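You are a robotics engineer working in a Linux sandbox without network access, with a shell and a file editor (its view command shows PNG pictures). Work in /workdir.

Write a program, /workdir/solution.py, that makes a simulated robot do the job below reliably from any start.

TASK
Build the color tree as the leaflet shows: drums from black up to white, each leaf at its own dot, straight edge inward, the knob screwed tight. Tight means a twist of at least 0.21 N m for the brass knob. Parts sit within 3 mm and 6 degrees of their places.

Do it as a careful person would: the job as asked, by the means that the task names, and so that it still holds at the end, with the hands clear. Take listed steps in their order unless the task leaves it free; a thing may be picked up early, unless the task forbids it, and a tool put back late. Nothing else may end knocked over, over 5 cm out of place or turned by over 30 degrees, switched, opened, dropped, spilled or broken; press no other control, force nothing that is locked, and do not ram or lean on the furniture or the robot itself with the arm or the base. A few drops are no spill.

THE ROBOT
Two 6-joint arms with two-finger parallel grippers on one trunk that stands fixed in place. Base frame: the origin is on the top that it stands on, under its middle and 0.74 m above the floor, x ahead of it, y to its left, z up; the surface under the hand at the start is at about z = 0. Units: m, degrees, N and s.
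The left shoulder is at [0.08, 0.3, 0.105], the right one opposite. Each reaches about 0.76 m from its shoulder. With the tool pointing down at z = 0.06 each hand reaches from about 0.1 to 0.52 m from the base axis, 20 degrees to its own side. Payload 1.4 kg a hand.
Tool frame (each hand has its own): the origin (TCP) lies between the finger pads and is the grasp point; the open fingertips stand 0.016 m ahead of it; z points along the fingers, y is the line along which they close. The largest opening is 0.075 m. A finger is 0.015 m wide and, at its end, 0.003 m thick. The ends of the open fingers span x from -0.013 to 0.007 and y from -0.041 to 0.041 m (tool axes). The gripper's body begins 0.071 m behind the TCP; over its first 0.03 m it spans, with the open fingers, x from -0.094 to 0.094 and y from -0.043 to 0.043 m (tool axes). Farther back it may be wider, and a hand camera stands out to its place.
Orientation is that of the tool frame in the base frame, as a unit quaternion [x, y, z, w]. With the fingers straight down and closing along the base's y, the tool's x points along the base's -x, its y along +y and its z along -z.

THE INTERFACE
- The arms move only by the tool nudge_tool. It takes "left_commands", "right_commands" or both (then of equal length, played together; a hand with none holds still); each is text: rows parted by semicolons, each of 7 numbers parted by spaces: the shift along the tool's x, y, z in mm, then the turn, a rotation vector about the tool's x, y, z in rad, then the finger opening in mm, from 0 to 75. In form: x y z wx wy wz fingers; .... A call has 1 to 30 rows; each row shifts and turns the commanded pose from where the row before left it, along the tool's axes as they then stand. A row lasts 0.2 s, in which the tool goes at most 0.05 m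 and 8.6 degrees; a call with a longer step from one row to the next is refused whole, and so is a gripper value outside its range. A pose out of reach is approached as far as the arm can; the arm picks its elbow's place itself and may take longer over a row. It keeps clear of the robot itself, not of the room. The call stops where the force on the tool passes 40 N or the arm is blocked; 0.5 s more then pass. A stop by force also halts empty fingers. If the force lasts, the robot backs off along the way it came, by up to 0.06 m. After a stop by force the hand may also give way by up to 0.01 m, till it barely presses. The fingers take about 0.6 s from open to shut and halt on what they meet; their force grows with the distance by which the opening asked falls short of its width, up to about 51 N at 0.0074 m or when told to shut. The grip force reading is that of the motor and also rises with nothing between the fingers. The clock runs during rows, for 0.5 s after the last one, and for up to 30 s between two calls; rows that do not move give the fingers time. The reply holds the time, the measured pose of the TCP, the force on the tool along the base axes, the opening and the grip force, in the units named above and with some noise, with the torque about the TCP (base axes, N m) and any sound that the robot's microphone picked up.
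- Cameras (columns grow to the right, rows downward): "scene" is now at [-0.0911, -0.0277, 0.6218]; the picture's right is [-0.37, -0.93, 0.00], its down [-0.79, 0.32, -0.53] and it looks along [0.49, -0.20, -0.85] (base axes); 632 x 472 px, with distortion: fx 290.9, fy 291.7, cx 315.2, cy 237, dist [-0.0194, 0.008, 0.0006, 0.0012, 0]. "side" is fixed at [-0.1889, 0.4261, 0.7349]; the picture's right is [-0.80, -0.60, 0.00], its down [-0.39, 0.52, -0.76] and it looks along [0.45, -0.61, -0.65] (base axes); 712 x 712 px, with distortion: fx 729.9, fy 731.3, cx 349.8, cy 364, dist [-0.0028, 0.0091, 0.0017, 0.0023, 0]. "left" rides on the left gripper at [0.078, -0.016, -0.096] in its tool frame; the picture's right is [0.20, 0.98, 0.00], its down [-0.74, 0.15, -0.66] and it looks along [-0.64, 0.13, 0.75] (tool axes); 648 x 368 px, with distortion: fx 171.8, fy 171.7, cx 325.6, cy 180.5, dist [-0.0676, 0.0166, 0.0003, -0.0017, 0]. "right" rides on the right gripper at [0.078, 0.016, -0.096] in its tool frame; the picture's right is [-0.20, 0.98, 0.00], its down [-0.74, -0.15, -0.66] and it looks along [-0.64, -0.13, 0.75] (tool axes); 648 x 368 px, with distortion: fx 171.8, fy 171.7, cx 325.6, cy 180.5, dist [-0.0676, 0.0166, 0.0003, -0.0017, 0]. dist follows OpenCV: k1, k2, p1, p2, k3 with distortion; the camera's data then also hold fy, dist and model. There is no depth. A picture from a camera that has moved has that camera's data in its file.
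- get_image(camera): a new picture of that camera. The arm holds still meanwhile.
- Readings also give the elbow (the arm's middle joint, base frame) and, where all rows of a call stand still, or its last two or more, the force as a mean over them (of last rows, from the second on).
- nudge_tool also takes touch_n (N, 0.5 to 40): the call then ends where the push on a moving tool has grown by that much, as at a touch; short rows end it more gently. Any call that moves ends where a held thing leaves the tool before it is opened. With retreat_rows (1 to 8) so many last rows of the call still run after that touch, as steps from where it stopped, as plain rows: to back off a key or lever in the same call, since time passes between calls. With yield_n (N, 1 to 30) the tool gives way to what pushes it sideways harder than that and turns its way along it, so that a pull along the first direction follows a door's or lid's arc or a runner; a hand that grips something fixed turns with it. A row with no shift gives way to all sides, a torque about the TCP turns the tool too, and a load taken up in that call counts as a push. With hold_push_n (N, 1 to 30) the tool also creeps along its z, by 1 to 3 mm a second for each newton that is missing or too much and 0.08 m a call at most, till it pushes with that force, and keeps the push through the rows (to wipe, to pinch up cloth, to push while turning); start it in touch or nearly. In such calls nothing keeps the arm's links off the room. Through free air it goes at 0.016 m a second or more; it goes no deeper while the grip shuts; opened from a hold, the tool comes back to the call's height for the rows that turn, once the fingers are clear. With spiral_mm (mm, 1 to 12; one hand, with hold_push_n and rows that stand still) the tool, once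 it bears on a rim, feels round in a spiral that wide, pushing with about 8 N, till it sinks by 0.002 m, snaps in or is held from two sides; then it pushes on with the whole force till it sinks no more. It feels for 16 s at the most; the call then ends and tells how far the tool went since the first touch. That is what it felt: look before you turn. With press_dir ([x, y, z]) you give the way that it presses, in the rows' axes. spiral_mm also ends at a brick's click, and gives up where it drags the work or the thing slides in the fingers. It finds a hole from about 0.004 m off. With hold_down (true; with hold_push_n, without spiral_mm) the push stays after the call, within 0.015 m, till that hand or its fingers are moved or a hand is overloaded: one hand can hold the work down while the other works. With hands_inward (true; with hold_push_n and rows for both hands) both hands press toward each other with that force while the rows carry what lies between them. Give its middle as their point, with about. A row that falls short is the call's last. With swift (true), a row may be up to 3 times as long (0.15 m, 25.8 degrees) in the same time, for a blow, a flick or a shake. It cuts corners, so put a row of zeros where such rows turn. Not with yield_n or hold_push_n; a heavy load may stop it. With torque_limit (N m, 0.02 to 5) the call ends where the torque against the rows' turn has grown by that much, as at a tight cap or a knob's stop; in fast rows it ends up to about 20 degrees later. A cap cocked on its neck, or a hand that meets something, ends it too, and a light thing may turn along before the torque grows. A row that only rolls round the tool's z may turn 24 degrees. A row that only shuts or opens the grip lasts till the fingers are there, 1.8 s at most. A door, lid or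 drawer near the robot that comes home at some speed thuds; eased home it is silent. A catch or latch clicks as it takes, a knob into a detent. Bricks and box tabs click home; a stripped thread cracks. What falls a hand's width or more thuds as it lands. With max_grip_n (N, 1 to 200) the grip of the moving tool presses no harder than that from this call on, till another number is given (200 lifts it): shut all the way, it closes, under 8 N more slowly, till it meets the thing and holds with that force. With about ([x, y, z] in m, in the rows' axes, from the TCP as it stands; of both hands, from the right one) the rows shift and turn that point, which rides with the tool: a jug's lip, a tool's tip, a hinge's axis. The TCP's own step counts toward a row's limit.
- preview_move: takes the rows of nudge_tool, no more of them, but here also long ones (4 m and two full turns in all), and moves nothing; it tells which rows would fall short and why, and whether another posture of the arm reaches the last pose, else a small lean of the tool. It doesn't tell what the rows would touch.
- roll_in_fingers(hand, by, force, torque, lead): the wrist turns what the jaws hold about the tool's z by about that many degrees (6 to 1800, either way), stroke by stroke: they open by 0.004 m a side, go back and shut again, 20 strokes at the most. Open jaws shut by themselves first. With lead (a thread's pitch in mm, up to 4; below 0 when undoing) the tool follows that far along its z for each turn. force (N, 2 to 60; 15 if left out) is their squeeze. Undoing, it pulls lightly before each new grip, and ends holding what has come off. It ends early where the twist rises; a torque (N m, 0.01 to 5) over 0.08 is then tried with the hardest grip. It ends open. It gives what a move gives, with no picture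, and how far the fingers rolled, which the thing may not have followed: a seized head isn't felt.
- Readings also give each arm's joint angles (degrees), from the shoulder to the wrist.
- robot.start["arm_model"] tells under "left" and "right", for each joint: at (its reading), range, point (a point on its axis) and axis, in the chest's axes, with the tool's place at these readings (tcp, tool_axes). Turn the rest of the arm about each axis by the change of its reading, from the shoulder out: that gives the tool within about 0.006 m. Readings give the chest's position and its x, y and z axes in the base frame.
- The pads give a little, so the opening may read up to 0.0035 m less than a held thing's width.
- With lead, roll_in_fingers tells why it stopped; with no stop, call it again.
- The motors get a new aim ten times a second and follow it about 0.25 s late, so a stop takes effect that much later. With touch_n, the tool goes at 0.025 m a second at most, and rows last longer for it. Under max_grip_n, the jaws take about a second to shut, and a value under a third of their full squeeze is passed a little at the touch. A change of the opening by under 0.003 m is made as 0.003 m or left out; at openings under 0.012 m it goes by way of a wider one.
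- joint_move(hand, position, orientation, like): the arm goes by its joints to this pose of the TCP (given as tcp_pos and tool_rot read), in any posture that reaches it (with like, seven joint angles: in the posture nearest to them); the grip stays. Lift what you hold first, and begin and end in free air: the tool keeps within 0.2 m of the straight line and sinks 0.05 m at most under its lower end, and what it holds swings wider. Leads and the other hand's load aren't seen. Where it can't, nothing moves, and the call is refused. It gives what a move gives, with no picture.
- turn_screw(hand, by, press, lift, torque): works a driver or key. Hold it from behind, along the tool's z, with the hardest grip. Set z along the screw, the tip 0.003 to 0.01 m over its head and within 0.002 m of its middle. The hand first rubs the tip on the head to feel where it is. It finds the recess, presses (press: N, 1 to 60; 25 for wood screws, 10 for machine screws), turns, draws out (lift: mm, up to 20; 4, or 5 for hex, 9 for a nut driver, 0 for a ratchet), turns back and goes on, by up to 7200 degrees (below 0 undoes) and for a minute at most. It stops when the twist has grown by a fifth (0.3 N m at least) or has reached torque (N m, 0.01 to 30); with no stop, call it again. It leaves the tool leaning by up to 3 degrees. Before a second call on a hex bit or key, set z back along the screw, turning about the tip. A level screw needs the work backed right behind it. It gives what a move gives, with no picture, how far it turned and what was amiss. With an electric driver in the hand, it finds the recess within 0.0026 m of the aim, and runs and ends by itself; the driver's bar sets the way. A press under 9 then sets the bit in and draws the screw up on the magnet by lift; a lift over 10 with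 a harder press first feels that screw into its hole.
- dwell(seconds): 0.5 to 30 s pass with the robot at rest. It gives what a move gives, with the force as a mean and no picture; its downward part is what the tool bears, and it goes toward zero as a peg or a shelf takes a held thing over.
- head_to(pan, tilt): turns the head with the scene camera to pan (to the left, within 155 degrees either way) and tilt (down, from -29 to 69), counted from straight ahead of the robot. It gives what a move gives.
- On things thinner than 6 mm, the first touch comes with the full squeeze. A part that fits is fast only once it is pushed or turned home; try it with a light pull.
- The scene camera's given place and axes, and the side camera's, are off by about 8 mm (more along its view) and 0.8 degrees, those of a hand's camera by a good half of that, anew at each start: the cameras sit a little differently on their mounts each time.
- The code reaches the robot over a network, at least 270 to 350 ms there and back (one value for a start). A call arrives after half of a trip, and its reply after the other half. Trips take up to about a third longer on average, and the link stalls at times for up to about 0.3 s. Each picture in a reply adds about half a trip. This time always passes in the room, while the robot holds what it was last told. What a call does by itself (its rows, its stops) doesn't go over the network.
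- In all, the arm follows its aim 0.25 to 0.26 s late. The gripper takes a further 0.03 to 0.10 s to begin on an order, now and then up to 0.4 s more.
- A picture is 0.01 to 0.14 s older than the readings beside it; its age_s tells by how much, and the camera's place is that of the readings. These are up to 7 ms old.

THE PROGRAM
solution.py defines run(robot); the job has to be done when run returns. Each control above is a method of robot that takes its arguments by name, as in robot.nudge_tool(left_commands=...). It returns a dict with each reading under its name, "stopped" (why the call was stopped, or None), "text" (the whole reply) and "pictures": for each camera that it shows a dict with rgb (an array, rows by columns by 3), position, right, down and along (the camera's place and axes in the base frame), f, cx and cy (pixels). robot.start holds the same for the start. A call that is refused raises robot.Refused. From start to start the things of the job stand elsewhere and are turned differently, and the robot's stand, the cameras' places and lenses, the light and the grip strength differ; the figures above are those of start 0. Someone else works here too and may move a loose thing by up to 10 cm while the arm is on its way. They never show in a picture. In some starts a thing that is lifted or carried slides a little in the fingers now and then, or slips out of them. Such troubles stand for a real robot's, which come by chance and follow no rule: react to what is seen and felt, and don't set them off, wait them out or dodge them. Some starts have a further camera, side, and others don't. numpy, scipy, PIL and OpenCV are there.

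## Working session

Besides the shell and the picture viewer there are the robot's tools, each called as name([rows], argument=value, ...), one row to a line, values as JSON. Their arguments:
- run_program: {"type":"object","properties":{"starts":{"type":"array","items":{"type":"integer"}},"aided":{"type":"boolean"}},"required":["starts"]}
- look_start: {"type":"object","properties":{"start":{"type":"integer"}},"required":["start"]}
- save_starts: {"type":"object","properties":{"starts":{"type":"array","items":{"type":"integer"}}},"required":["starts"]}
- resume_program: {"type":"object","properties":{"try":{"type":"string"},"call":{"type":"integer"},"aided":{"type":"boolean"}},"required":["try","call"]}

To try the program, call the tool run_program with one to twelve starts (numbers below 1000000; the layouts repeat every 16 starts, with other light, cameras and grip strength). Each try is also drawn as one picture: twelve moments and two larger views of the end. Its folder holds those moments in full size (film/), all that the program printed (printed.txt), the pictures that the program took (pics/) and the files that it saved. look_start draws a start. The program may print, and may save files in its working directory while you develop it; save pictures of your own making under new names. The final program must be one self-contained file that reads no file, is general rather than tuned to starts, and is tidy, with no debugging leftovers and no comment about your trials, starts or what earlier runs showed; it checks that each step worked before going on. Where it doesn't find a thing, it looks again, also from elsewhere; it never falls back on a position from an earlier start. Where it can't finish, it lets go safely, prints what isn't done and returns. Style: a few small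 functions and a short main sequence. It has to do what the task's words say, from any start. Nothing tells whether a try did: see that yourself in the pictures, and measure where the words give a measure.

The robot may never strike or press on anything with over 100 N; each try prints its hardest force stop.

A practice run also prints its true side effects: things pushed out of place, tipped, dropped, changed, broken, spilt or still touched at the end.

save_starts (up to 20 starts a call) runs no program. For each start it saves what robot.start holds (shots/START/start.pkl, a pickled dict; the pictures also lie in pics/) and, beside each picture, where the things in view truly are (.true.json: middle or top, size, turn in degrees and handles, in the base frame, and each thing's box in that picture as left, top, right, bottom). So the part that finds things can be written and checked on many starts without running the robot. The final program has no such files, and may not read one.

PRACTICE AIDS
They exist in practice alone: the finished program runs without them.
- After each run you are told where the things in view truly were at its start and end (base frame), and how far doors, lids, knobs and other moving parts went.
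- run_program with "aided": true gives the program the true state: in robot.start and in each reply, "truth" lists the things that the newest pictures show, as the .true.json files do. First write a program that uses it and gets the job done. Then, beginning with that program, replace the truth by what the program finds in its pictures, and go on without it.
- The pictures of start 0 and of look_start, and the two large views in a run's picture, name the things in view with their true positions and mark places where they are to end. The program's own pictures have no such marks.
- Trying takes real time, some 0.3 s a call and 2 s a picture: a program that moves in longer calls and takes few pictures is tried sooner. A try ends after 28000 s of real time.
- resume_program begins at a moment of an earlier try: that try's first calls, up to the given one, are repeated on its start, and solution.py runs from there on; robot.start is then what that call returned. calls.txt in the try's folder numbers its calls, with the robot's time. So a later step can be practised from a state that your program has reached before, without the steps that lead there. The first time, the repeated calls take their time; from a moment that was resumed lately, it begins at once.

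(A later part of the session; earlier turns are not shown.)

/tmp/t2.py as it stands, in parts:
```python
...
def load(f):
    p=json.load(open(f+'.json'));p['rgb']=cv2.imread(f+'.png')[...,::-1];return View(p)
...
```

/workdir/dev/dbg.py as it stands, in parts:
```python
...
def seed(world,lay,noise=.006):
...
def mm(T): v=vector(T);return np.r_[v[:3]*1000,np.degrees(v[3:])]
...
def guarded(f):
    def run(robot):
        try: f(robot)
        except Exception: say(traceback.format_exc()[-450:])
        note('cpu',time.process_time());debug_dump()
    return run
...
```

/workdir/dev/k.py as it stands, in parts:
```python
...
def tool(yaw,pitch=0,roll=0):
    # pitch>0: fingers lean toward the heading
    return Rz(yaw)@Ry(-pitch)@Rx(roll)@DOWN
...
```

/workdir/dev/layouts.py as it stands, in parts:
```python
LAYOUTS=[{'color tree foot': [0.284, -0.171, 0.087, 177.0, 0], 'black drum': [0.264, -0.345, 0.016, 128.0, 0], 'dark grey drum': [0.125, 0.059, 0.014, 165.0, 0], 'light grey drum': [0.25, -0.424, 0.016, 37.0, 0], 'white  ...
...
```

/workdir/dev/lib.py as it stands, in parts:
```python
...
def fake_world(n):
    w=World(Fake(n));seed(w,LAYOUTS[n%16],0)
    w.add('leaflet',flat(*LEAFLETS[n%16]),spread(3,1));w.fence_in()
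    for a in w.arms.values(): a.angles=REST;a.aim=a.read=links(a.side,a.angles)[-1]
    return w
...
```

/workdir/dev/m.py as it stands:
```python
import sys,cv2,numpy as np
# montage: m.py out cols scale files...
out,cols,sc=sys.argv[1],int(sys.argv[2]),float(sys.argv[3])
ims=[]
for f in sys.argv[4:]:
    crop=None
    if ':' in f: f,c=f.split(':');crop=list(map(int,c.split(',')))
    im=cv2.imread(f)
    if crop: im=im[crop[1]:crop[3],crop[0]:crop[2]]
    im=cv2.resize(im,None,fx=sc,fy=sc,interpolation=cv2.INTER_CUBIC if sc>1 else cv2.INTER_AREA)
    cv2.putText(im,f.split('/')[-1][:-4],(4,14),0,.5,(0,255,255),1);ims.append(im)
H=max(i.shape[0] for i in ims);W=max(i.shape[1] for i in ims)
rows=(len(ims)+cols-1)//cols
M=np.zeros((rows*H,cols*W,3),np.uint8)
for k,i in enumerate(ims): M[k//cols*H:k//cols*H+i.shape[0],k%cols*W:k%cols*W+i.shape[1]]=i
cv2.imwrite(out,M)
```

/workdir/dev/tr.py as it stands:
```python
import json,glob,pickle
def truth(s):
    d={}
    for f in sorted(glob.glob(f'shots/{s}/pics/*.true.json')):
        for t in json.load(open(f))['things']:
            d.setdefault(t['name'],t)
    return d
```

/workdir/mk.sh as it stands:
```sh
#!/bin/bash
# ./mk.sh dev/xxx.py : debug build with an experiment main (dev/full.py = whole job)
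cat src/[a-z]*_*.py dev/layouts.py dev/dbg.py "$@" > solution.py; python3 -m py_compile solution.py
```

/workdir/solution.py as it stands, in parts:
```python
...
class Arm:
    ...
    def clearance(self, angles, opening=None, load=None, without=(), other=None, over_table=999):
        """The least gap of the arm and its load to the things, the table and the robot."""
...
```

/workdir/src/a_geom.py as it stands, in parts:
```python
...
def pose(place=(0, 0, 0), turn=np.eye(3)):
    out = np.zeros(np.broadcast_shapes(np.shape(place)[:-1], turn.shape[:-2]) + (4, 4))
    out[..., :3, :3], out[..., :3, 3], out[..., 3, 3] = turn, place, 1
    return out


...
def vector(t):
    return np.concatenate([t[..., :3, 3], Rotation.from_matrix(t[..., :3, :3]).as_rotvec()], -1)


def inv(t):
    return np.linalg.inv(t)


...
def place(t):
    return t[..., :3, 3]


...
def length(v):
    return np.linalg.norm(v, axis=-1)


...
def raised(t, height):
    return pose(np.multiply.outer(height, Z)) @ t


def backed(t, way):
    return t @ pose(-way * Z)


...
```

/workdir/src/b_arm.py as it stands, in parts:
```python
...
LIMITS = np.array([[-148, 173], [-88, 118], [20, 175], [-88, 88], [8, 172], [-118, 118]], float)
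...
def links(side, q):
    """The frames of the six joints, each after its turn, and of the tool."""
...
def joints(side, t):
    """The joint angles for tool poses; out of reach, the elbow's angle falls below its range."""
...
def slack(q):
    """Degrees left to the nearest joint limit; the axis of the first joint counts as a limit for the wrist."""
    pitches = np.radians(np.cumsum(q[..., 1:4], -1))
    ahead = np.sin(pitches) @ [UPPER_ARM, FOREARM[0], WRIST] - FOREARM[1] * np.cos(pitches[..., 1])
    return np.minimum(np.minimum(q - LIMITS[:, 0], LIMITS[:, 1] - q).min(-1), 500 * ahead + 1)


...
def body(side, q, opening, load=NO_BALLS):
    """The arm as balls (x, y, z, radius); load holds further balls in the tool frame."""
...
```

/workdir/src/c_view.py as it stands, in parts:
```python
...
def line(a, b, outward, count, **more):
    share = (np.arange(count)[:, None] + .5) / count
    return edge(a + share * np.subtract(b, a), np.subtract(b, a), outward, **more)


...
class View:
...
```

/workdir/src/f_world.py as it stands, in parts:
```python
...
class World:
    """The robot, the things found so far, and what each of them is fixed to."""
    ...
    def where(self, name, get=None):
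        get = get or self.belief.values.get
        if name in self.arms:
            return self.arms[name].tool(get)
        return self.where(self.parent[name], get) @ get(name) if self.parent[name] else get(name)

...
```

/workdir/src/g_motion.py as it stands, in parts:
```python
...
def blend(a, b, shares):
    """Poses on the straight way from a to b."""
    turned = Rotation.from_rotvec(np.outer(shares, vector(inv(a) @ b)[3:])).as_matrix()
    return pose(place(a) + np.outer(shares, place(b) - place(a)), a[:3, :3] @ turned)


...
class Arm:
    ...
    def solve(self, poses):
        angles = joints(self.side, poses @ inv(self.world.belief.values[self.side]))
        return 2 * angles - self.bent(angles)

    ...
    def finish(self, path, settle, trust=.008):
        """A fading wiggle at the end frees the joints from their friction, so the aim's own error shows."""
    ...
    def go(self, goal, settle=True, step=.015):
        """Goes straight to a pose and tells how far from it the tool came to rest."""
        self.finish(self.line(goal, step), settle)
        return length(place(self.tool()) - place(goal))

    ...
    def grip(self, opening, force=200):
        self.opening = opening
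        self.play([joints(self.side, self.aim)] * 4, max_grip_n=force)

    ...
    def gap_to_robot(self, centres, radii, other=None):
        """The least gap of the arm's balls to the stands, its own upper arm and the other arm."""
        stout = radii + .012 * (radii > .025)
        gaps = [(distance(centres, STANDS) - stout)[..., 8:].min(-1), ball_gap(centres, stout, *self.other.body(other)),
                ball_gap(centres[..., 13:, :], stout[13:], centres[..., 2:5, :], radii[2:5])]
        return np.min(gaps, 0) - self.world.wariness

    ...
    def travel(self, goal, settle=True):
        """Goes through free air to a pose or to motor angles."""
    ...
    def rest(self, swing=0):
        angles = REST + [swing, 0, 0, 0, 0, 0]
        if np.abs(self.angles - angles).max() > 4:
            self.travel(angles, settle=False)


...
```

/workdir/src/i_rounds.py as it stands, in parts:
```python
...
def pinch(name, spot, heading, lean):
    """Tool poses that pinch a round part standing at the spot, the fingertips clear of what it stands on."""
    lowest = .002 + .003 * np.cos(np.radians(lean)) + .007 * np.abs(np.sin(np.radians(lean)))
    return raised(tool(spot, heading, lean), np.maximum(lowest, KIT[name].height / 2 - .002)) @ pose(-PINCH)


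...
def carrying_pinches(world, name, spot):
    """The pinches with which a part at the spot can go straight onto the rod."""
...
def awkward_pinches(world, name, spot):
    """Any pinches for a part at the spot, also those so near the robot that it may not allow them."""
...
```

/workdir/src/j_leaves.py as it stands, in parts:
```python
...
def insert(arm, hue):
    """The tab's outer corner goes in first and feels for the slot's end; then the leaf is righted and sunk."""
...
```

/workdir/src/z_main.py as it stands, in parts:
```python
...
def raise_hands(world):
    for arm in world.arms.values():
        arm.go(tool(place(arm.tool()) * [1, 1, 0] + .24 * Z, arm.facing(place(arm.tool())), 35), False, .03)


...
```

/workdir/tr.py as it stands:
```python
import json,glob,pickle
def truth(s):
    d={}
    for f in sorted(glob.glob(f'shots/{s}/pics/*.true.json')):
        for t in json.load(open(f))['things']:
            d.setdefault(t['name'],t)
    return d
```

```bash
cd /workdir && ls runs | tr '\n' ' ' | cut -c1-3000; echo; cat runs/0{33,34,39,44}*/printed.txt 2>/dev/null | sed 's/the [a-z ]* leaf/the X leaf/; s/left\|right/S/' | cut -c1-70 | sort | uniq -c | sort -rn | head -30; cat /tmp/sm.sh; df -h /workdir | tail -1
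```

```text
003_start2 004_start3 005_start2 006_start1 006_start4 006_start9 007_start1 007_start4 008_start1 009_start1 010_start1 011_start1 012_start1 013_start16 013_start17 013_start18 013_start19 013_start20 013_start21 013_start22 013_start23 014_start24 014_start25 014_start26 014_start27 014_start28 014_start29 014_start30 014_start31 016_start6 017_start0 018_start0 019_start1 019_start10 019_start14 019_start15 019_start2 019_start3 019_start4 019_start5 019_start6 019_start7 019_start8 020_start0 021_start0 021_start3 022_start65 022_start66 022_start67 022_start69 022_start70 022_start72 022_start76 022_start77 022_start78 022_start79 023_start65 023_start66 023_start67 023_start69 023_start70 023_start72 023_start76 023_start77 023_start78 023_start79 024_start70 025_start64 025_start67 025_start68 025_start69 025_start70 025_start71 025_start72 025_start73 025_start74 025_start75 025_start77 025_start78 026_start80 026_start81 026_start82 026_start85 026_start86 026_start88 026_start90 026_start92 026_start93 026_start94 026_start95 027_start1 027_start15 027_start5 028_start10 028_start12 028_start2 028_start7 029_start10 029_start14 029_start2 029_start7 030_start100 030_start102 030_start103 030_start104 030_start107 030_start81 030_start85 030_start90 030_start95 030_start96 030_start98 030_start99 031_start1 031_start10 031_start100 031_start6 032_start112 032_start113 032_start114 032_start115 032_start116 032_start117 032_start118 032_start119 032_start120 032_start121 032_start122 032_start123 033_start124 033_start125 033_start126 033_start127 034_start128 034_start129 034_start130 034_start131 034_start132 034_start133 034_start134 034_start135 035_start131 036_start136 036_start137 036_start138 036_start139 036_start140 036_start141 037_start136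 037_start137 037_start138 037_start139 037_start140 037_start141 038_start129 038_start132 038_start136 038_start137 038_start138 038_start141 039_start142 039_start143 039_start144 039_start145 039_start146 039_start147 039_start148 039_start149 039_start150 039_start151 039_start152 039_start153 040_start146 041_start143 041_start146 041_start149 041_start152 042_start143 042_start146 042_start149 042_start152 043_start143 043_start149 044_start154 044_start155 044_start156 044_start157 044_start158 044_start159 044_start160 044_start161 044_start162 044_start163 044_start164 044_start165 045_start156 

     31 The colour tree is built.
     20 Trouble: the X leaf missed its slot
     12 Trouble: the S arm touches something
      9 Trouble: the S arm cannot get there
      7 Trouble: the X leaf
      3 Not done: the disc is not in its place; the knob is not in its place; 
      2 Trouble: the white drum is not where it was
      2 Trouble: the light grey drum is not where it was
      2 Trouble: the disc is not where it was
      2 Trouble: the dark grey drum is not where it was
      2 Trouble: the black drum slipped out of the fingers
      2 Trouble: the black drum is not where it was
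      2 Trouble: the S hand is held up
      2 Traceback (most recent call last):
      2 Giving up: the X leaf missed its slot
      2   File "solution.py", line 945, in go
      2   File "solution.py", line 935, in finish
      2     ~~~~~~~~~~~^^^^^^^^^^^^^^^^^^^^^^^^^^^^^^^
      2     self.finish(self.line(goal, step), settle)
      2     done = self.play(np.vstack([path, path[-1] + SETTLE]) if settle el
      2 
      1 Trouble: the white drum does not go onto the rod
      1 Trouble: the second holder is not where it was
      1 Trouble: the knob is not where it was
      1 Trouble: the foot is not where it was
      1 Trouble: the foot has been moved
      1 Trouble: the first holder is not where it was
      1 Trouble: the disc slipped out of the fingers
      1 Refused: row 4 steps farther than a row can; nothing moved
      1 Not done: the dark grey drum is not in its place; the light grey drum 
for n in "$@"; do timeout 500 python3 dev/smoke.py $n 2>&1 | grep -v "tight\|aside" | tail -4 | cut -c1-200; done
/dev/vda        252G  5.6G   76G   7% /
```

```bash
cd /workdir && for d in runs/039* runs/044*; do echo "== $d: $(wc -l < $d/calls.txt) calls: $(grep -v '^ \|^Trace' $d/printed.txt | cut -c1-60 | sed 's/Trouble: //' | uniq -c | tr -s ' ' | tr '\n' ';' | cut -c1-330)"; done 2>&1 | head -40; cat dev/ed.py
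```

```text
== runs/039_start142: 778 calls:  1 The colour tree is built.;
== runs/039_start143: 841 calls:  1 the black drum is not where it was; 1 the purple leaf missed its slot; 1 the right arm cannot get there; 1 The colour tree is built.;
== runs/039_start144: 743 calls:  1 The colour tree is built.;
== runs/039_start145: 750 calls:  1 The colour tree is built.;
== runs/039_start146: 576 calls:  8 the pink leaf missed its slot; 1 Giving up: the pink leaf missed its slot; 1 Not done: the disc is not in its place; the knob is not in i;
== runs/039_start147: 846 calls:  1 the black drum is not where it was; 1 the disc slipped out of the fingers; 1 the right arm cannot get there; 1 The colour tree is built.;
== runs/039_start148: 733 calls:  1 the left hand is held up; 1 The colour tree is built.;
== runs/039_start149: 770 calls:  1 the pink leaf missed its slot; 1 The colour tree is built.;
== runs/039_start150: 787 calls:  2 the dark grey drum is not where it was; 1 The colour tree is built.;
== runs/039_start151: 752 calls:  1 The colour tree is built.;
== runs/039_start152: 784 calls:  1 The colour tree is built.;
== runs/039_start153: 748 calls:  1 The colour tree is built.;
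== runs/044_start154: 801 calls:  1 the disc is not where it was; 1 The colour tree is built.;
== runs/044_start155: 541 calls:  1 the right arm cannot get there; 1 <run_path>.the right arm cannot get there; 1 ; 1 During handling of the above exception, another exception oc; 1 ; 1 Refused: row 4 steps farther than a row can; nothing moved;
== runs/044_start156: 900 calls:  1 the foot has been moved; 1 the left hand is held up; 2 the pink leaf missed its slot; 8 the red leaf missed its slot; 1 Giving up: the red leaf missed its slot; 1 Not done: the disc is not in its place; the knob is not in i;
== runs/044_start157: 783 calls:  1 the light grey drum is not where it was; 1 The colour tree is built.;
== runs/044_start158: 337 calls:  1 the white drum is not where it was; 1 the second holder is not where it was; 7 the fingers missed the green leaf; 1 Giving up: the fingers missed the green leaf; 1 Not done: the disc is not in its place; the knob is not in i;
== runs/044_start159: 842 calls:  1 the black drum slipped out of the fingers; 1 the knob is not where it was; 1 The colour tree is built.;
== runs/044_start160: 763 calls:  1 the left arm cannot get there; 1 The colour tree is built.;
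== runs/044_start161: 750 calls:  1 the black drum slipped out of the fingers; 1 The colour tree is built.;
== runs/044_start162: 722 calls:  1 The colour tree is built.;
== runs/044_start163: 827 calls:  2 the right arm cannot get there; 1 The colour tree is built.;
== runs/044_start164: 747 calls:  1 the disc is not where it was; 1 The colour tree is built.;
== runs/044_start165: 746 calls:  1 The colour tree is built.;
def sub(f,a,b,n=1):
    f='/workdir/'+(f if '/' in f else 'src/'+f+'.py');s=open(f).read(); assert s.count(a)>=1,(f,a); open(f,'w').write(s.replace(a,b) if n==0 else s.replace(a,b,n))
def between(f,a,b,new):
    f='/workdir/'+(f if '/' in f else 'src/'+f+'.py');s=open(f).read();i=s.index(a);j=s.index(b,i+1) if b else len(s);open(f,'w').write(s[:i]+new+s[j:])
```

```bash
cd /workdir && tail -22 runs/044_start155/calls.txt | cut -c1-330; cat runs/044_start155/printed.txt | grep -v '^    ' | head -40; ls runs/044_start155 runs/044_start155/pics | tail -12
```

```text
520 1301.5 s nudge_tool
521 1301.8 s get_image
522 1305.2 s nudge_tool
523 1305.5 s get_image
524 1308.9 s nudge_tool
525 1312.2 s nudge_tool
526 1315.2 s nudge_tool
527 1319.1 s nudge_tool
528 1322.6 s nudge_tool
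529 1326.1 s nudge_tool
530 1328.0 s nudge_tool
531 1329.8 s nudge_tool
532 1330.2 s get_image
533 1336.3 s nudge_tool
534 1336.7 s preview_move
535 1343.7 s nudge_tool
536 1347.5 s nudge_tool
537 1347.9 s get_image
538 1351.5 s nudge_tool
539 1351.8 s get_image
540 1353.5 s nudge_tool
541 1355.4 s nudge_tool
Trouble: the right arm cannot get there
Traceback (most recent call last):
  File "solution.py", line 2104, in persist
  File "solution.py", line 1775, in stack
  File "solution.py", line 1659, in fetch_round
  File "solution.py", line 1612, in take_round
  File "solution.py", line 945, in go
  File "solution.py", line 935, in finish
  File "solution.py", line 924, in play
  File "solution.py", line 911, in hear
<run_path>.Trouble: the right arm cannot get there

During handling of the above exception, another exception occurred:

Traceback (most recent call last):
  File "solution.py", line 2182, in run
  File "solution.py", line 2107, in persist
  File "solution.py", line 2095, in back_off
  File "solution.py", line 945, in go
  File "solution.py", line 935, in finish
  File "solution.py", line 922, in play
Refused: row 4 steps farther than a row can; nothing moved
568_left.json
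568_left.png
570_left.json
570_left.png
572_left.json
572_left.png
581_left.json
581_left.png
586_right.json
586_right.png
588_right.json
588_right.png
```

```bash
cd /workdir && cat dev/smoke.py | head -150; cat dev/dbg.py | head -120; cat dev/full.py
```

```text
"""kinematic fake robot: runs the whole program with perfect perception, to catch plain bugs.  smoke.py LAYOUT..."""
from lib import *
class Rob:
    class Refused(Exception): pass
    def __init__(s,n):
        s.start=pickle.load(open(f'/workdir/shots/{n}/start.pkl','rb'));s.t=0;s.strokes=0
        s.pose={h:read_pose(s.start,h) for h in SIDE};s.w={h:.075 for h in SIDE}
        s.mount={h:inv(s.pose[h])@View(s.start['pictures'][h]).given for h in SIDE}
    def reply(s,stopped=None):
        r=dict(stopped=stopped,text='',time_s=s.t)
        for h in SIDE:
            r|={h+'_tcp_pos':place(s.pose[h]),h+'_tool_rot':Rotation.from_matrix(s.pose[h][:3,:3]).as_quat(),h+'_gripper_width':s.w[h],h+'_contact_force':[0,0,0],h+'_moment':[0,0,.5*(W[0].wound>2100 and 0<s.w[h]<.04)],h+'_grip_force':0}
        return r
    def nudge_tool(s,left_commands=None,right_commands=None,torque_limit=None,**k):
        h='left' if left_commands else 'right';rows=np.array([[float(x) for x in r.split()] for r in (left_commands or right_commands).split(';')])
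        assert len(rows)<=30 and length(rows[:,:3]).max()<=50 and length(rows[:,3:6]).max()<=np.radians(8.6) and rows[:,6].min()>=0 and rows[:,6].max()<=75,(length(rows[:,:3]).max(),length(rows[:,3:6]).max())
        stopped=None
        if torque_limit:
            s.strokes+=1
            if s.strokes>5: rows=rows[:2];stopped='torque grew'
        for r in rows: s.pose[h]=s.pose[h]@motion(np.r_[r[:3]/1000,r[3:6]]);s.t+=.2
        s.t+=1
        if rows[-1,6]>0: s.w[h]=rows[-1,6]/1000;s.shut=getattr(s,'shut',{})|{h:False}
        elif not s.shut.get(h):
            s.shut[h]=True;w=W[0];tip=place(w.arms[h].tool())
            c={n:length(apply(w.where(n),Z*KIT[n].height/2)-tip) for n in STACK if w.known(n)}|{'rod':length(apply(w.where('foot'),Z*(ROD_TOP-.005))-tip)-(.0 if s.w[h]<.031 and s.w[h]>.029 else -1)}
            n=min(c,key=c.get);s.w[h]=.003 if min(abs(s.w[h]-Leaf.opening),abs(s.w[h]-.02))<1e-4 else .008 if n=='rod' else 2*KIT[n].radius-.0015
        return s.reply(stopped)
    def preview_move(s,**k): return dict(text='every row is in reach')
    def head_to(s,**k): return s.reply()
    def get_image(s,camera):
        p=dict(s.start['pictures'][camera])
        if camera in SIDE:
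            T=s.pose[camera]@s.mount[camera];p|=dict(position=T[:3,3],right=T[:3,0],down=T[:3,1],along=T[:3,2])
        s.t+=.5
        return dict(pictures={camera:p})
W=[None];_init=World.__init__
def init(self,robot): W[0]=self;_init(self,robot)
World.__init__=init
def fit(view,outline,where,doubt,keep=4): return Fit(inv(view.pose)@where,inv(spread(.5,.3)),np.zeros(6),.6,50,30)
View.fit=fit
World.dots_differ=lambda *a:False
def debug_fit(*a): pass
def debug_end(*a): pass
def debug_look(world,view,reply): view.truth={};DBG['calls']+=1
for n in map(int,sys.argv[1:]):
    ref=Rob(n%16);w0=World(ref);seed(w0,LAYOUTS[n%16],0);w0.add('leaflet',flat(*LEAFLETS[n%16]),spread(3,1))
    if n>=16:
        rng=np.random.default_rng(n)
        for name in ['foot']*(n%3>0)+list(rng.choice(STACK,2,replace=False)):
            for _ in range(200):
                T=pose(turn(Z,rng.uniform(0,360))@X*rng.uniform(.05,.1))@w0.where(name)
                if distance(place(T)+.01*Z,w0.solids([name])+STANDS)>(FOOT_RADIUS if name=='foot' else KIT[name].radius)+.015: print('moved',name,place(w0.where(name))[:2].round(2),place(T)[:2].round(2));w0.belief.values[name]=T;break
    def chances(world,view,name):
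        if name in DRUMS: world.shade[name]=DRUMS.index(name)
        return w0.where(name)[None],np.ones(1)
    def hue_votes(world,view): return np.array([[h==k for k in HUES] for h in ['green','red','purple','yellow','blue','pink','orange','teal']],float)
    import lib;lib.__dict__.update(hole_mark=lambda *a:float(n%2 and next(ONCE,0)),chances=chances,hue_votes=hue_votes,debug_fit=debug_fit,debug_end=debug_end,debug_look=debug_look)
    ONCE=iter([1]);t=time.process_time();rob=Rob(n%16);DBG['calls']=0
    run(rob);open('/tmp/smoke_log.txt','w').write('\n'.join(DBG['log']));print('layout',n,'robot time',round(rob.t),'cpu',round(time.process_time()-t))

import pickle, time, traceback, os
np.set_printoptions(precision=1,suppress=True,linewidth=200)
DBG={'ims':[],'log':[],'truth':{},'n':0,'t':0,'calls':0,'views':[]}
NAMES={'foot':'color tree foot','disc':'top disc','knob':'brass knob'}|{d:d+' drum' for d in DRUMS}|{h:h+' hue leaf' for h in HUES}
def true_pose(name,t):
    k=KIT[name]
    if name in HUES: return flat(t[0],t[1],t[3],t[2])@pose((-k.widths.max()/2,0,-LEAF_HEIGHT/2))
    return flat(t[0],t[1],t[3],t[2]-(ROD_TOP/2 if name=='foot' else k.height/2))
def layout_of(start):
    f=[t for t in start['truth'] if t['name']=='color tree foot'][0]
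    return min(LAYOUTS,key=lambda l:length(np.array(l['color tree foot'][:2])-f['centre'][:2]))
def seed(world,lay,noise=.006):
    rng=np.random.default_rng(1)
    for n in NAMES:
        if n in HUES: continue
        T=true_pose(n,lay[NAMES[n]]);T[2,3]=0;T[:2,3]+=rng.normal(size=2)*noise
        world.add(n,T,spread([9,9,.2],[.1,.1,2 if n=='foot' else 0]))
    for side,hs in ((0,['green','red','purple','yellow']),(1,['blue','pink','orange','teal'])):
        T=true_pose(hs[1],lay[NAMES[hs[1]]])@inv(Holder.seats[1]);T[2,3]=0;T[:2,3]+=rng.normal(size=2)*noise
        world.add(HOLDERS[side],T,spread([9,9,.2],[.1,.1,2]))
        for h,s in zip(hs,Holder.seats): world.add(h,s,spread([1,.4,.5],[3,1,.5]),HOLDERS[side])
def note(*a):
    s=' '.join(f'{x:.3f}' if isinstance(x,float) else str(x) for x in a)
    DBG['log'].append(f"[{DBG['t']:.0f}s c{DBG['calls']}] "+s)
def say(*a):
    note(*a);print(DBG['log'][-1])
def debug_look(world,view,reply):
    DBG['calls']+=1;DBG['n']+=1;view.n=DBG['n']
    view.truth={t['name']:[*t['centre'],t['yaw'],t['tilt']] for t in reply.get('truth') or []}
    DBG['truth'].update(view.truth)
    pic=dict(reply['pictures'][view.camera]);pic['rgb']=None
    DBG['views'].append(dict(n=view.n,camera=view.camera,picture=pic,truth=view.truth,values=dict(world.belief.values),parent=dict(world.parent),
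        where={k:world.where(k) for k in [*world.parent,*SIDE] if world.known(k)},angles={s:a.angles for s,a in world.arms.items()},width={s:a.width for s,a in world.arms.items()},cov=world.belief.cov.astype(np.float32),rows=dict(world.belief.rows)))
def mm(T): v=vector(T);return np.r_[v[:3]*1000,np.degrees(v[3:])]
def debug_fit(world,view,name,fit,expected):
    n=getattr(view,'n',0);txt=f'{n} {view.camera[0]} {name} {fit.match:.2f}/{fit.count}'
    if not fit.count: return note('  fit',txt)
    t=getattr(view,'truth',{}).get(NAMES.get(name));extra=''
    if t and fit.count:
        T=true_pose(name,t);e=mm(inv(T)@view.pose@fit.seen);extra=f' vs truth {(place(view.pose@fit.seen)-place(T))*1000} {e[3:] if name in HUES or name=="foot" else ""} tilt {t[4]}'
    note('  fit',f'#{len(DBG["ims"])}',txt,'' if fit.good else 'BAD','inn',mm(inv(expected)@fit.seen),extra)
    uv=getattr(fit,'uv',view.pixels(place(expected)[None]));ag=getattr(fit,'agree',[0])
    ins=uv[(uv>0).all(1)&(uv<view.rgb.shape[1::-1]).all(1)]
    if not len(ins): ins=np.array([view.centre])
    lo,hi=ins.min(0),ins.max(0);half=max(((hi-lo)/2).max()+10,30);sc=150/half;c=(lo+hi)/2
    M=np.array([[sc,0,150-sc*c[0]],[0,sc,150-sc*c[1]]])
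    v=cv2.warpAffine(view.rgb[...,::-1].clip(0,255).astype(np.uint8),M,(300,300),flags=cv2.INTER_CUBIC)
    m=cv2.warpAffine(view.free,M,(300,300))<.5;v[m]=v[m]*.8+[40,0,0]
    for u,w in zip(uv,ag): cv2.circle(v,tuple((M@[*u,1]).round().astype(int).clip(-9999,9999)),1,(0,255,0) if w>.35 else (0,0,255),-1)
    cv2.putText(v,txt,(3,13),0,.45,(0,255,255) if fit.good else (0,0,255),1)
    DBG['ims'].append(cv2.imencode('.jpg',v,[1,92])[1])
def debug_reply(arm,reply):
    DBG['t']=reply['time_s'];DBG['calls']+=1
    heard=[l for l in reply['text'].split('\n') if 'heard' in l]
    s=arm.side
    note('    ',s,'at',(place(arm.read)*1000).round(),'err',(place(arm.read)-place(arm.aim))*1000,f'{np.degrees(length(vector(inv(arm.aim)@arm.read)[3:])):.1f}','F',np.array(reply[s+'_contact_force']),'M',reply[s+'_moment'],'w',reply[s+'_gripper_width'],reply[s+'_grip_force'])
    DBG.setdefault('replies',[]).append(dict(n=DBG['calls'],side=s,aim=arm.aim,read=arm.read,F=reply[s+'_contact_force'],M=reply[s+'_moment'],text=reply['text'][:1500]))
    odd=[l for l in reply['text'].split('\n') if l and not l.startswith(('left','right','time_s','chest','head pan','stopped','heard','stops so'))]
    if odd: say('  ?',str(odd)[60:160],(place(arm.read)*1000).round())
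    if reply['stopped'] and 'torque grew' in reply['stopped'] and not heard: return note('  !',reply['stopped'][:30])
    if heard or reply['stopped']: say('  !',s,heard,str(reply['stopped'])[:70])
def debug_dump():
    open('log.txt','w').write('\n'.join(DBG['log'])+'\n')
    ims=DBG['ims']
    for k in range(0,len(ims),20):
        p=[cv2.imdecode(i,1) for i in ims[k:k+20]];p=p+[p[0]*0]*(-len(p)%5)
        cv2.imwrite(f'fits{k//20:02d}.jpg',np.vstack([np.hstack(p[i:i+5]) for i in range(0,len(p),5)]),[1,90])
    pickle.dump(DBG.get('replies'),open('replies.pkl','wb'))
    pickle.dump(DBG['views'],open('views.pkl','wb'))
def guarded(f):
    def run(robot):
        try: f(robot)
        except Exception: say(traceback.format_exc()[-450:])
        note('cpu',time.process_time());debug_dump()
    return run
def debug_chances(world,view,name,poses,scores):
    if not len(scores): DBG['chance']=(-9,-9,np.zeros(3));return note('  find',name,'nothing')
    poses=np.array(poses);b=scores.argmax();far=length(place(poses)-place(poses[b]))>(.035 if isinstance(KIT[name],Round) else .1)
    DBG['chance']=(scores[b],scores[far].max(initial=-9),place(poses[b]));DBG.setdefault('chances',[]).append((name,*DBG['chance']))
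    note('  find',name,f'{scores[b]:.2f} next {scores[far].max(initial=-9):.2f}',place(poses[b])*1000,yaw(poses[b]).round())
def debug_leaf(view,hue):
    t,f=view.truth.get(NAMES[hue]),view.truth.get(NAMES['foot'])
    if not t or not f: return ''
    F=true_pose('foot',f);F[2,3]=0
    return f"true {mm(inv(F@seat(hue))@true_pose(hue,t))[[0,1,2,5]]} tilt {t[4]}"
def debug_survey(world):
    lay=min(LAYOUTS,key=lambda l:length(np.array(l['color tree foot'][:2])-place(world.where('foot'))[:2]))
    return np.array([length(place(world.where(n))[:2]-place(true_pose(n,lay[NAMES[n]]))[:2])*1000 for n in NAMES]).round()
def debug_end(world):
    view=world.look('scene')
    say('believed',*[f'{h[:2]}{misfit(world,h)*1000:.1f}' for h in HUES if world.parent.get(h)=='foot'],'retakes',sum(world.retakes.values()))
    T=DBG['truth']
    if T:
        F=true_pose('foot',T[NAMES['foot']]);F[2,3]=0
        say('true',*[f'{h[:2]}{1000*length(apply(inv(F@seat(h)),np.array(T[NAMES[h]][:3]))-KIT[h].corners.max(0)/2):.1f}' for h in HUES],[T[NAMES[n]][2] for n in STACK])
PROBE=False
def debug_probe(arm,grip,heading):
    if not PROBE: return
    w=arm.world
    def tr():
        t=w.look('scene').truth;return t.get('brass knob'),t.get('color tree foot')
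    note('probe',*tr())
    for k in range(3):
        arm.grip(0);ms=[]
        for a in range(3,25,3):
            arm.play(arm.straining(grip(np.array([heading-a]*2)),-1.5*Z,PINCH));ms.append(float(arm.moment[2]))
            if ms[-1]>.45+.1*k: break
        arm.go(grip(heading-a+2),settle=False);arm.grip(KNOB_OPENING);arm.go(grip(heading))
        say('probe',ms,*tr())
run=guarded(run)
```

```bash
cd /workdir && ls runs/044_start155 runs/044_start155/film | head -30; cat dev/lib.py | head -60; cat runs/044_start155/pics/588_right.json | head -c 700; bash /tmp/sm.sh 11; grep -n "carry\|aside\|barred" /tmp/smoke_log.txt | head -20
```

```text
runs/044_start155:
calls.txt
film
film.png
pics
printed.txt
solution.py

runs/044_start155/film:
00_0s.png
01_61s.png
02_106s.png
03_193s.png
04_309s.png
05_443s.png
06_621s.png
07_708s.png
08_853s.png
09_1013s.png
10_1152s.png
11_1356s.png
import sys,glob,pickle,json
sys.path.insert(0,'/workdir/dev')
for _f in sorted(glob.glob('/workdir/src/[a-z]*_*.py')): exec(compile(open(_f).read(),_f,'exec'))
for _f in ('layouts','dbg'): exec(compile(open(f'/workdir/dev/{_f}.py').read(),_f+'.py','exec'))
np.set_printoptions(precision=2,suppress=True,linewidth=200)
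from tr import truth
def draw(view,fits,size=(175,125),sc=4,txt=''):
    v=cv2.resize(view.rgb[...,::-1].clip(0,255).astype(np.uint8),None,fx=sc,fy=sc,interpolation=cv2.INTER_CUBIC)
    m=cv2.resize(view.free,None,fx=sc,fy=sc)<.5;v[m]=v[m]*.7+[60,0,0]
    fits=[f for f in fits if hasattr(f,'uv')]
    for f in fits:
        for u,w in zip(f.uv,f.agree): cv2.circle(v,tuple(((u+.5)*sc-.5).round().astype(int).clip(-9999,9999)),1,(0,255,0) if w>.35 else (0,0,255),-1)
    c=np.clip(np.median(fits[0].uv,0),0,view.rgb.shape[1::-1])*sc if fits else np.array(v.shape[1::-1])/2
    v=cv2.getRectSubPix(v,(size[0]*sc,size[1]*sc),tuple(map(float,c.round())))
    cv2.putText(v,txt,(4,14),0,.5,(0,255,255),1)
    return v
def sheet(ims,cols,f='v/a.png',sc=1):
    ims=list(ims)+[ims[0]*0]*(-len(ims)%cols)
    m=np.vstack([np.hstack(ims[i:i+cols]) for i in range(0,len(ims),cols)])
    cv2.imwrite(f,cv2.resize(m,None,fx=sc,fy=sc,interpolation=cv2.INTER_AREA))
def tcp_of(rd,h): return pose(rd[h+'_tcp_pos'],Rotation.from_quat(rd[h+'_tool_rot']).as_matrix())
def adjoint(t):
    out = np.kron(np.eye(2), t[:3, :3])
    out[:3, 3:] = np.cross(t[:3, 3], t[:3, :3].T).T
    return out

class Fake:
    """kinematic stand-in"""
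    def __init__(s,n): s.start=pickle.load(open(f'/workdir/shots/{n}/start.pkl','rb'))
def fake_world(n):
    w=World(Fake(n));seed(w,LAYOUTS[n%16],0)
    w.add('leaflet',flat(*LEAFLETS[n%16]),spread(3,1));w.fence_in()
    for a in w.arms.values(): a.angles=REST;a.aim=a.read=links(a.side,a.angles)[-1]
    return w
class Views(dict):
    def __getitem__(s,n):
        v=dict.__getitem__(s,n)
        return dict(v,picture=dict(v['picture'],rgb=cv2.imread(s.files[n-1])[...,::-1].copy()))
def load_views(run):
    V=Views({v['n']:v for v in pickle.load(open(f'/workdir/runs/{run}/views.pkl','rb'))})
    V.files=sorted([f for f in glob.glob(f'/workdir/runs/{run}/pics/*.png') if '/000_' not in f],key=lambda f:int(f.split('/')[-1].split('_')[0]))
    return V
def fit_tiles(run,ids):
    out=[]
    for i in ids:
        m=cv2.imread(f'/workdir/runs/{run}/fits{i//20:02d}.jpg');r,c=divmod(i%20,5);out.append(m[r*300:r*300+300,c*300:c*300+300])
    return out
def crop(v,box=None,sc=1,g=1):
    im=v['picture']['rgb'][...,::-1]
    if box: im=im[box[1]:box[3],box[0]:box[2]]
    im=cv2.resize((255*(im/255)**g).astype(np.uint8),None,fx=sc,fy=sc,interpolation=cv2.INTER_CUBIC)
    cv2.putText(im,str(v['n']),(4,14),0,.5,(0,255,255),1)
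    return im
def restore(v):
    w=fake_world(1);w.belief.values=dict(v['values']);w.parent=dict(v['parent']);w.belief.cov=v['cov'].astype(float);w.belief.rows=v['rows']
    for s,a in w.arms.items(): a.angles=v['angles'][s];a.width=v['width'][s]
    view=View(v['picture']);view.camera=v['camera']
    if view.camera!='scene': w.arms[view.camera].mask(view)
    view.pose=w.where(view.camera+' eye');view.white=np.median(view.tones(pose(w.open_spots(view,.03)),[np.zeros(3)]) if len(w.open_spots(view,.03)) else view.tone,(0,1));return w,view
{"position": [0.2225, 0.1798, 0.0579], "right": [-0.9722, -0.1961, 0.1281], "down": [0.116, 0.072, 0.9907], "along": [-0.2034, 0.978, -0.0472], "f": 171.8, "cx": 325.6, "cy": 180.5, "fy": 171.7, "dist": [-0.0676, 0.0166, 0.0003, -0.0017, 0], "model": "radial", "age_s": 0.109}Trouble: the knob does not go onto the rod
The colour tree is built.
layout 11 robot time 1838 cpu 64
42:[107s c38] carry black 2.000 left 40 -69.531
65:[150s c57] carry dark grey 1.875 left 40 -55.172
90:[201s c78] carry light grey 1.833 right 30 13.253
113:[242s c97] carry white 1.833 right 30 72.162
583:[1246s c518] carry disc 0.929 right 45 108.069
605:[1291s c538] carry knob 1.107 right 25 -119.420
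638:[1370s c571] carry knob 1.122 left 25 -55.556
```

```bash
cd /workdir && python3 dev/m.py v/a.png 2 1 runs/044_start155/film/11_1356s.png runs/044_start155/pics/588_right.png 2>&1 | tail -3; python3 -c "
import cv2;print(cv2.imread('/workdir/v/a.png').shape)"
```

```text
(400, 1296, 3)
```

View /workdir/v/a.png

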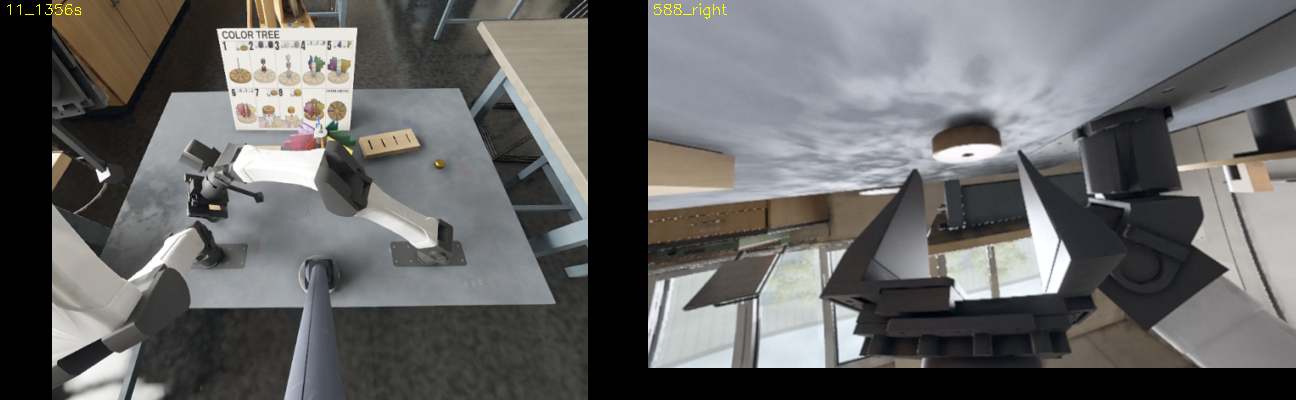

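```bash
cd /workdir && cat > /tmp/t4.py <<'E'
import sys;sys.path.insert(0,'/workdir/dev');sys.path.insert(0,'/workdir')
from lib import *
w=fake_world(11);a=w.arms['right']
j=json.load(open('runs/044_start155/pics/588_right.json'));j['rgb']=np.zeros((8,8,3))
T=View(j).given@inv(a.mount)
for fw in (0,.01,.02,.025,.03):
    R=backed(T,-fw);a.aim=a.read=R;a.angles=joints('right',R)
    print(fw,a.angles,'slack',slack(a.angles),'gap',a.gap_to_robot(*a.body()))
    for nm,g in (('back',backed(a.tool(),.05)),('up',raised(a.tool(),.05))):
        p=a.line(g);P=links('right',np.clip(p,*LIMITS.T))[-1]
        st=vector(inv(np.concatenate([[a.aim],P[:-1]]))@P)
        print('   ',nm,slack(p),np.degrees(length(st[:,3:])),length(st[:,:3])*1000)
spot=place(w.where('disc'));print(spot)
for p in carrying_pinches(w,'disc',spot)[:6]: print('c',round(p[0],2),p[1].side,p[2:],p[1].solve(pinch('disc',spot,*p[2:])))
for p in awkward_pinches(w,'disc',spot)[:6]: print('a',round(p[0],2),p[1].side,p[2:])
E
python3 /tmp/t4.py 2>&1 | head -40
```

```text
0 [ 72.28  56.56  46.96  35.79  64.52 -28.2 ] slack 26.9605509558152 gap 0.01702723812614569
    back [29.93 32.48 34.7  36.63] [0.03 0.03 0.03 0.03] [12.39 12.39 12.39 12.39]
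    up [24.08 20.64 16.38 10.72] [0. 0. 0. 0.] [12.5 12.5 12.5 12.5]
0.01 [ 72.74  58.9   44.13  36.12  64.81 -27.82] slack 24.131015588753236 gap 0.013335355507735906
    back [27.51 30.4  32.89 35.04] [0.03 0.03 0.03 0.03] [12.38 12.38 12.38 12.38]
    up [21.16 17.53 12.87  6.09] [0. 0. 0. 0.] [12.5 12.5 12.5 12.5]
0.02 [ 73.18  61.46  40.85  36.69  65.1  -27.45] slack 20.848758671755782 gap 0.010407725293455895
    back [24.77 28.05 30.85 33.27] [0.03 0.03 0.03 0.03] [12.38 12.38 12.38 12.38]
    up [17.72 13.75  8.3  -3.17] [0.   0.   0.   3.17] [12.5  12.5  12.5  10.47]
0.025 [ 73.39  62.83  38.99  37.1   65.25 -27.27] slack 18.985319043778915 gap 0.009243355003878063
    back [23.24 26.76 29.74 32.31] [0.03 0.03 0.03 0.03] [12.38 12.38 12.38 12.38]
    up [16.15 12.46  7.28 -5.41] [0.   0.   0.   5.41] [12.99 12.99 12.99 24.49]
0.03 [ 73.61  64.3   36.93  37.62  65.39 -27.09] slack 16.927964374256447 gap 0.008079725127521049
    back [21.59 25.38 28.56 31.29] [0.03 0.03 0.03 0.03] [12.38 12.38 12.38 12.38]
    up [14.49 11.22  6.5  -4.71] [0.01 0.01 0.01 4.72] [13.62 13.62 13.62 20.06]
[0.19 0.32 0.  ]
a 2.84 left (np.float64(48.680418425071295), np.int64(-10))
a 2.82 left (np.float64(48.680418425071295), np.int64(-15))
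a 2.78 left (np.float64(48.680418425071295), np.int64(-20))
a 2.73 left (np.float64(38.680418425071295), np.int64(-15))
a 2.69 left (np.float64(48.680418425071295), np.int64(-5))
a 2.6 left (np.float64(-51.319581574928705), np.int64(-5))
```

```bash
cd /workdir && sed -n 2084,2108p runs/044_start155/solution.py; cat runs/044_start155/printed.txt | tail -32
```

```text
def back_off(world):
    """Opens each empty hand and draws it back from whatever it is near; a load is lifted off what it touches."""
    for arm in sorted(world.arms.values(), key=lambda arm: bool(arm.load)):
        with contextlib.suppress(Trouble):
            if arm.load:
                balls = carried(arm.load, world.where(arm.load))
                if (distance(balls[:, :3], world.solids([arm.load])) < balls[:, 3]).any():
                    arm.go(raised(arm.tool(), .035), settle=False)
            elif arm.clearance(arm.angles) < .015:
                arm.grip(max(arm.opening, min(arm.width + .015, .075)))
                arm.go(backed(arm.tool(), .05), settle=False)


def persist(world, step, *arguments, needs=KIT):
    """Does a step; after trouble it backs off, looks for what is lost, and goes on from what then holds."""
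    world.wariness = world.troubles = 0
    while True:
        try:
            search(world, needs, views_nearest_first(world))
            return step(world, *arguments)
        except (Trouble, world.robot.Refused) as trouble:
            print("Trouble:", trouble)
            back_off(world)
            world.troubles += 1
    raise Trouble("the %s arm cannot get there" % self.side)
<run_path>.Trouble: the right arm cannot get there

During handling of the above exception, another exception occurred:

Traceback (most recent call last):
  File "solution.py", line 2182, in run
    persist(world, stack, "disc")
    ~~~~~~~^^^^^^^^^^^^^^^^^^^^^^
  File "solution.py", line 2107, in persist
    back_off(world)
    ~~~~~~~~^^^^^^^
  File "solution.py", line 2095, in back_off
    arm.go(backed(arm.tool(), .05), settle=False)
    ~~~~~~^^^^^^^^^^^^^^^^^^^^^^^^^^^^^^^^^^^^^^^
  File "solution.py", line 945, in go
    self.finish(self.line(goal, step), settle)
    ~~~~~~~~~~~^^^^^^^^^^^^^^^^^^^^^^^^^^^^^^^
  File "solution.py", line 935, in finish
    done = self.play(np.vstack([path, path[-1] + SETTLE]) if settle else path)
  File "solution.py", line 922, in play
    reply = self.world.robot.nudge_tool(**self.commands(part), **options)
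Refused: row 4 steps farther than a row can; nothing moved
```

```bash
cd /workdir && cat > dev/refuse.py <<'E'
def run(robot):
    world=World(robot);raise_hands(world)
    lay=LAYOUTS[11];seed(world,lay,0)
    for a in world.arms.values(): a.rest()
    a=world.arms['right']
    j={"position": [0.2225, 0.1798, 0.0579], "right": [-0.9722, -0.1961, 0.1281], "down": [0.116, 0.072, 0.9907], "along": [-0.2034, 0.978, -0.0472], "f": 171.8, "cx": 325.6, "cy": 180.5,'rgb':np.zeros((8,8,3))}
    T=View(j).given@inv(a.mount)
    raw=robot.nudge_tool
    class R:
        Refused=robot.Refused
        def __getattr__(s,k): return getattr(robot,k)
        def nudge_tool(s,**k):
            try: r=raw(**k)
            except robot.Refused as e: print('REFUSED',e,str(k)[:400]);raise
            if 'out of reach' in r['text']: print([l[:260] for l in r['text'].split('\n') if 'out of reach' in l],r['right_joint angles'],r['right_tcp_pos'])
            return r
    world.robot=R()
    a.travel(joints('right',backed(T,.03)))
    a.finish(joints('right',blend(a.aim,T,[.5,1])),True)
    for fw,rot in ((.025,0),(.03,.01),(.03,.02),(.03,.03)):
        try:
            G=pose((-rot,0,0))@backed(T,-fw)
            a.finish(joints('right',blend(a.aim,G,[.25,.5,.75,1])),True);print('got',fw,rot,a.angles,a.gap_to_robot(*a.body()))
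            a.finish(joints('right',blend(a.aim,T,[.5,1])),True)
        except Trouble as t:
            print(t,a.angles,a.gap_to_robot(*a.body()),world.wariness)
            for name,f in (('grip',lambda:a.grip(.075)),('back',lambda:a.go(backed(a.tool(),.05),settle=False)),('back2',lambda:a.go(backed(a.tool(),.03),settle=False))):
                try: f();print(name,'ok',mm(inv(T)@a.read))
                except (Trouble,robot.Refused) as e: print(name,e,mm(inv(T)@a.read))
            a.finish(joints('right',blend(a.aim,T,[.25,.5,.75,1])),True)
run=guarded(run)
E
./mk.sh dev/refuse.py
```

```text
(no output)
```

run_program(starts=[155], aided=true)

```text
start 155: the program ran to its end; ended at 33 s after 12 calls; force stops 0; side effects: none; picture: runs/046_start155/film.png
truly, at the start (base frame, m): color tree foot middle [0.378, -0.003, 0.087], turned 93.0 degrees; black drum middle [0.194, -0.059, 0.016], turned 69.0 degrees; dark grey drum middle [0.292, 0.279, 0.014], turned 94.0 degrees; light grey drum middle [0.319, -0.239, 0.016], turned 0.0 degrees; white drum middle [0.218, 0.191, 0.015], turned 28.0 degrees; green hue leaf middle [0.411, 0.29, 0.075], turned 0.0 degrees; red hue leaf middle [0.411, 0.244, 0.076], turned 0.0 degrees; purple hue leaf middle [0.41, 0.198, 0.076], turned 0.0 degrees; yellow hue leaf middle [0.41, 0.152, 0.075], turned 0.0 degrees; blue hue leaf middle [0.448, -0.175, 0.076], turned 12.0 degrees; pink hue leaf middle [0.457, -0.22, 0.075], turned 12.0 degrees; orange hue leaf middle [0.468, -0.269, 0.075], turned 12.0 degrees; teal hue leaf middle [0.466, -0.312, 0.075], turned 12.0 degrees; top disc middle [0.191, 0.32, 0.007], turned -102.0 degrees; brass knob middle [0.355, -0.404, 0.009], turned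 -149.0 degrees; leaf holder middle [0.441, -0.247, 0.012], turned -78.0 degrees
truly, at the end (base frame, m): color tree foot middle [0.378, -0.003, 0.087], turned 93.0 degrees; black drum middle [0.194, -0.059, 0.016], turned 69.0 degrees; dark grey drum middle [0.292, 0.279, 0.014], turned 94.0 degrees; light grey drum middle [0.319, -0.239, 0.016], turned 0.0 degrees; white drum middle [0.216, 0.183, 0.015], turned 28.0 degrees; green hue leaf middle [0.411, 0.29, 0.075], turned 0.0 degrees; red hue leaf middle [0.411, 0.244, 0.076], turned 0.0 degrees; purple hue leaf middle [0.41, 0.198, 0.076], turned 0.0 degrees; yellow hue leaf middle [0.41, 0.152, 0.075], turned 0.0 degrees; blue hue leaf middle [0.448, -0.175, 0.076], turned 12.0 degrees; pink hue leaf middle [0.457, -0.22, 0.075], turned 12.0 degrees; orange hue leaf middle [0.468, -0.269, 0.075], turned 12.0 degrees; teal hue leaf middle [0.466, -0.312, 0.075], turned 12.0 degrees; top disc middle [0.191, 0.32, 0.007], turned -102.0 degrees; brass knob middle [0.355, -0.404, 0.009], turned -149.0 degrees; leaf holder middle [0.39, 0.221, 0.012], turned -90.0 degrees
['right hand out of reach, approached as far as the arm can: row 5 (row 5: the arm would meet the other arm; short by 0.012 m and 2.0 degrees)'] [73.1, 60.4, 0.0, 42.3, 36.2, 65.1, -27.8] [0.1928, 0.3138, 0.0386]
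the right arm cannot get there [ 73.1  60.3  42.6  36.   65.  -27.8] 0.0 0.01099726905448965
grip ok [-2.6 -1.3 16.4  0.1 -0.6 -0.2]
back ok [  5.7   0.  -20.4  -0.1   0.7   0.7]
back2 ok [ 11.4   0.5 -35.1  -0.1   1.6   1.4]
['right hand out of reach, approached as far as the arm can: row 5 (row 5: the arm would meet the other arm; short by 0.003 m and 0.0 degrees)'] [73.0, 57.9, 0.0, 45.1, 37.1, 65.5, -27.3] [0.1914, 0.304, 0.0449]
[32s c12] .aim,T,[.25,.5,.75,1])),True)
    ~~~~~~~~^^^^^^^^^^^^^^^^^^^^^^^^^^^^^^^^^^^^^^^^^^^^^^^^^^^^
  File "solution.py", line 941, in finish
    done = self.play(np.vstack([path, path[-1] + SETTLE]) if settle else path)
  File "solution.py", line 930, in play
    self.hear(reply)
    ~~~~~~~~~^^^^^^^
  File "solution.py", line 917, in hear
    raise Trouble("the %s arm cannot get there" % self.side)
<run_path>.Trouble: the right arm cannot get there
```

```bash
cd /workdir && cp solution_039.py solution.py && cat > /tmp/t4.py <<'E'
import sys;sys.path.insert(0,'/workdir/dev');sys.path.insert(0,'/workdir')
from lib import *
w=fake_world(11);r=w.arms['right'];r.angles=np.array([73.1,60.3,42.6,36.,65.,-27.8]);w.wariness=.011
a=w.arms['left'];print('left clearance',a.clearance(a.angles))
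p=a.line(backed(a.tool(),.05));P=links('left',np.clip(p,*LIMITS.T))[-1]
st=vector(inv(np.concatenate([[a.aim],P[:-1]]))@P)
print(p,slack(p),np.degrees(length(st[:,3:])),length(st[:,:3])*1000)
E
python3 /tmp/t4.py 2>&1 | head -40
```

```text
left clearance -0.008478314152633021
[[-20.   -40.19  82.47  72.76  90.     0.  ]
 [-20.   -40.25  79.75  75.56  90.     0.  ]
 [-20.   -40.17  76.83  78.43  90.     0.  ]
 [-20.   -39.93  73.68  81.37  90.     0.  ]] [ 9.5   3.94 -1.61 -7.16] [0.03 0.03 0.03 0.03] [12.35 12.35 12.35 12.35]
```

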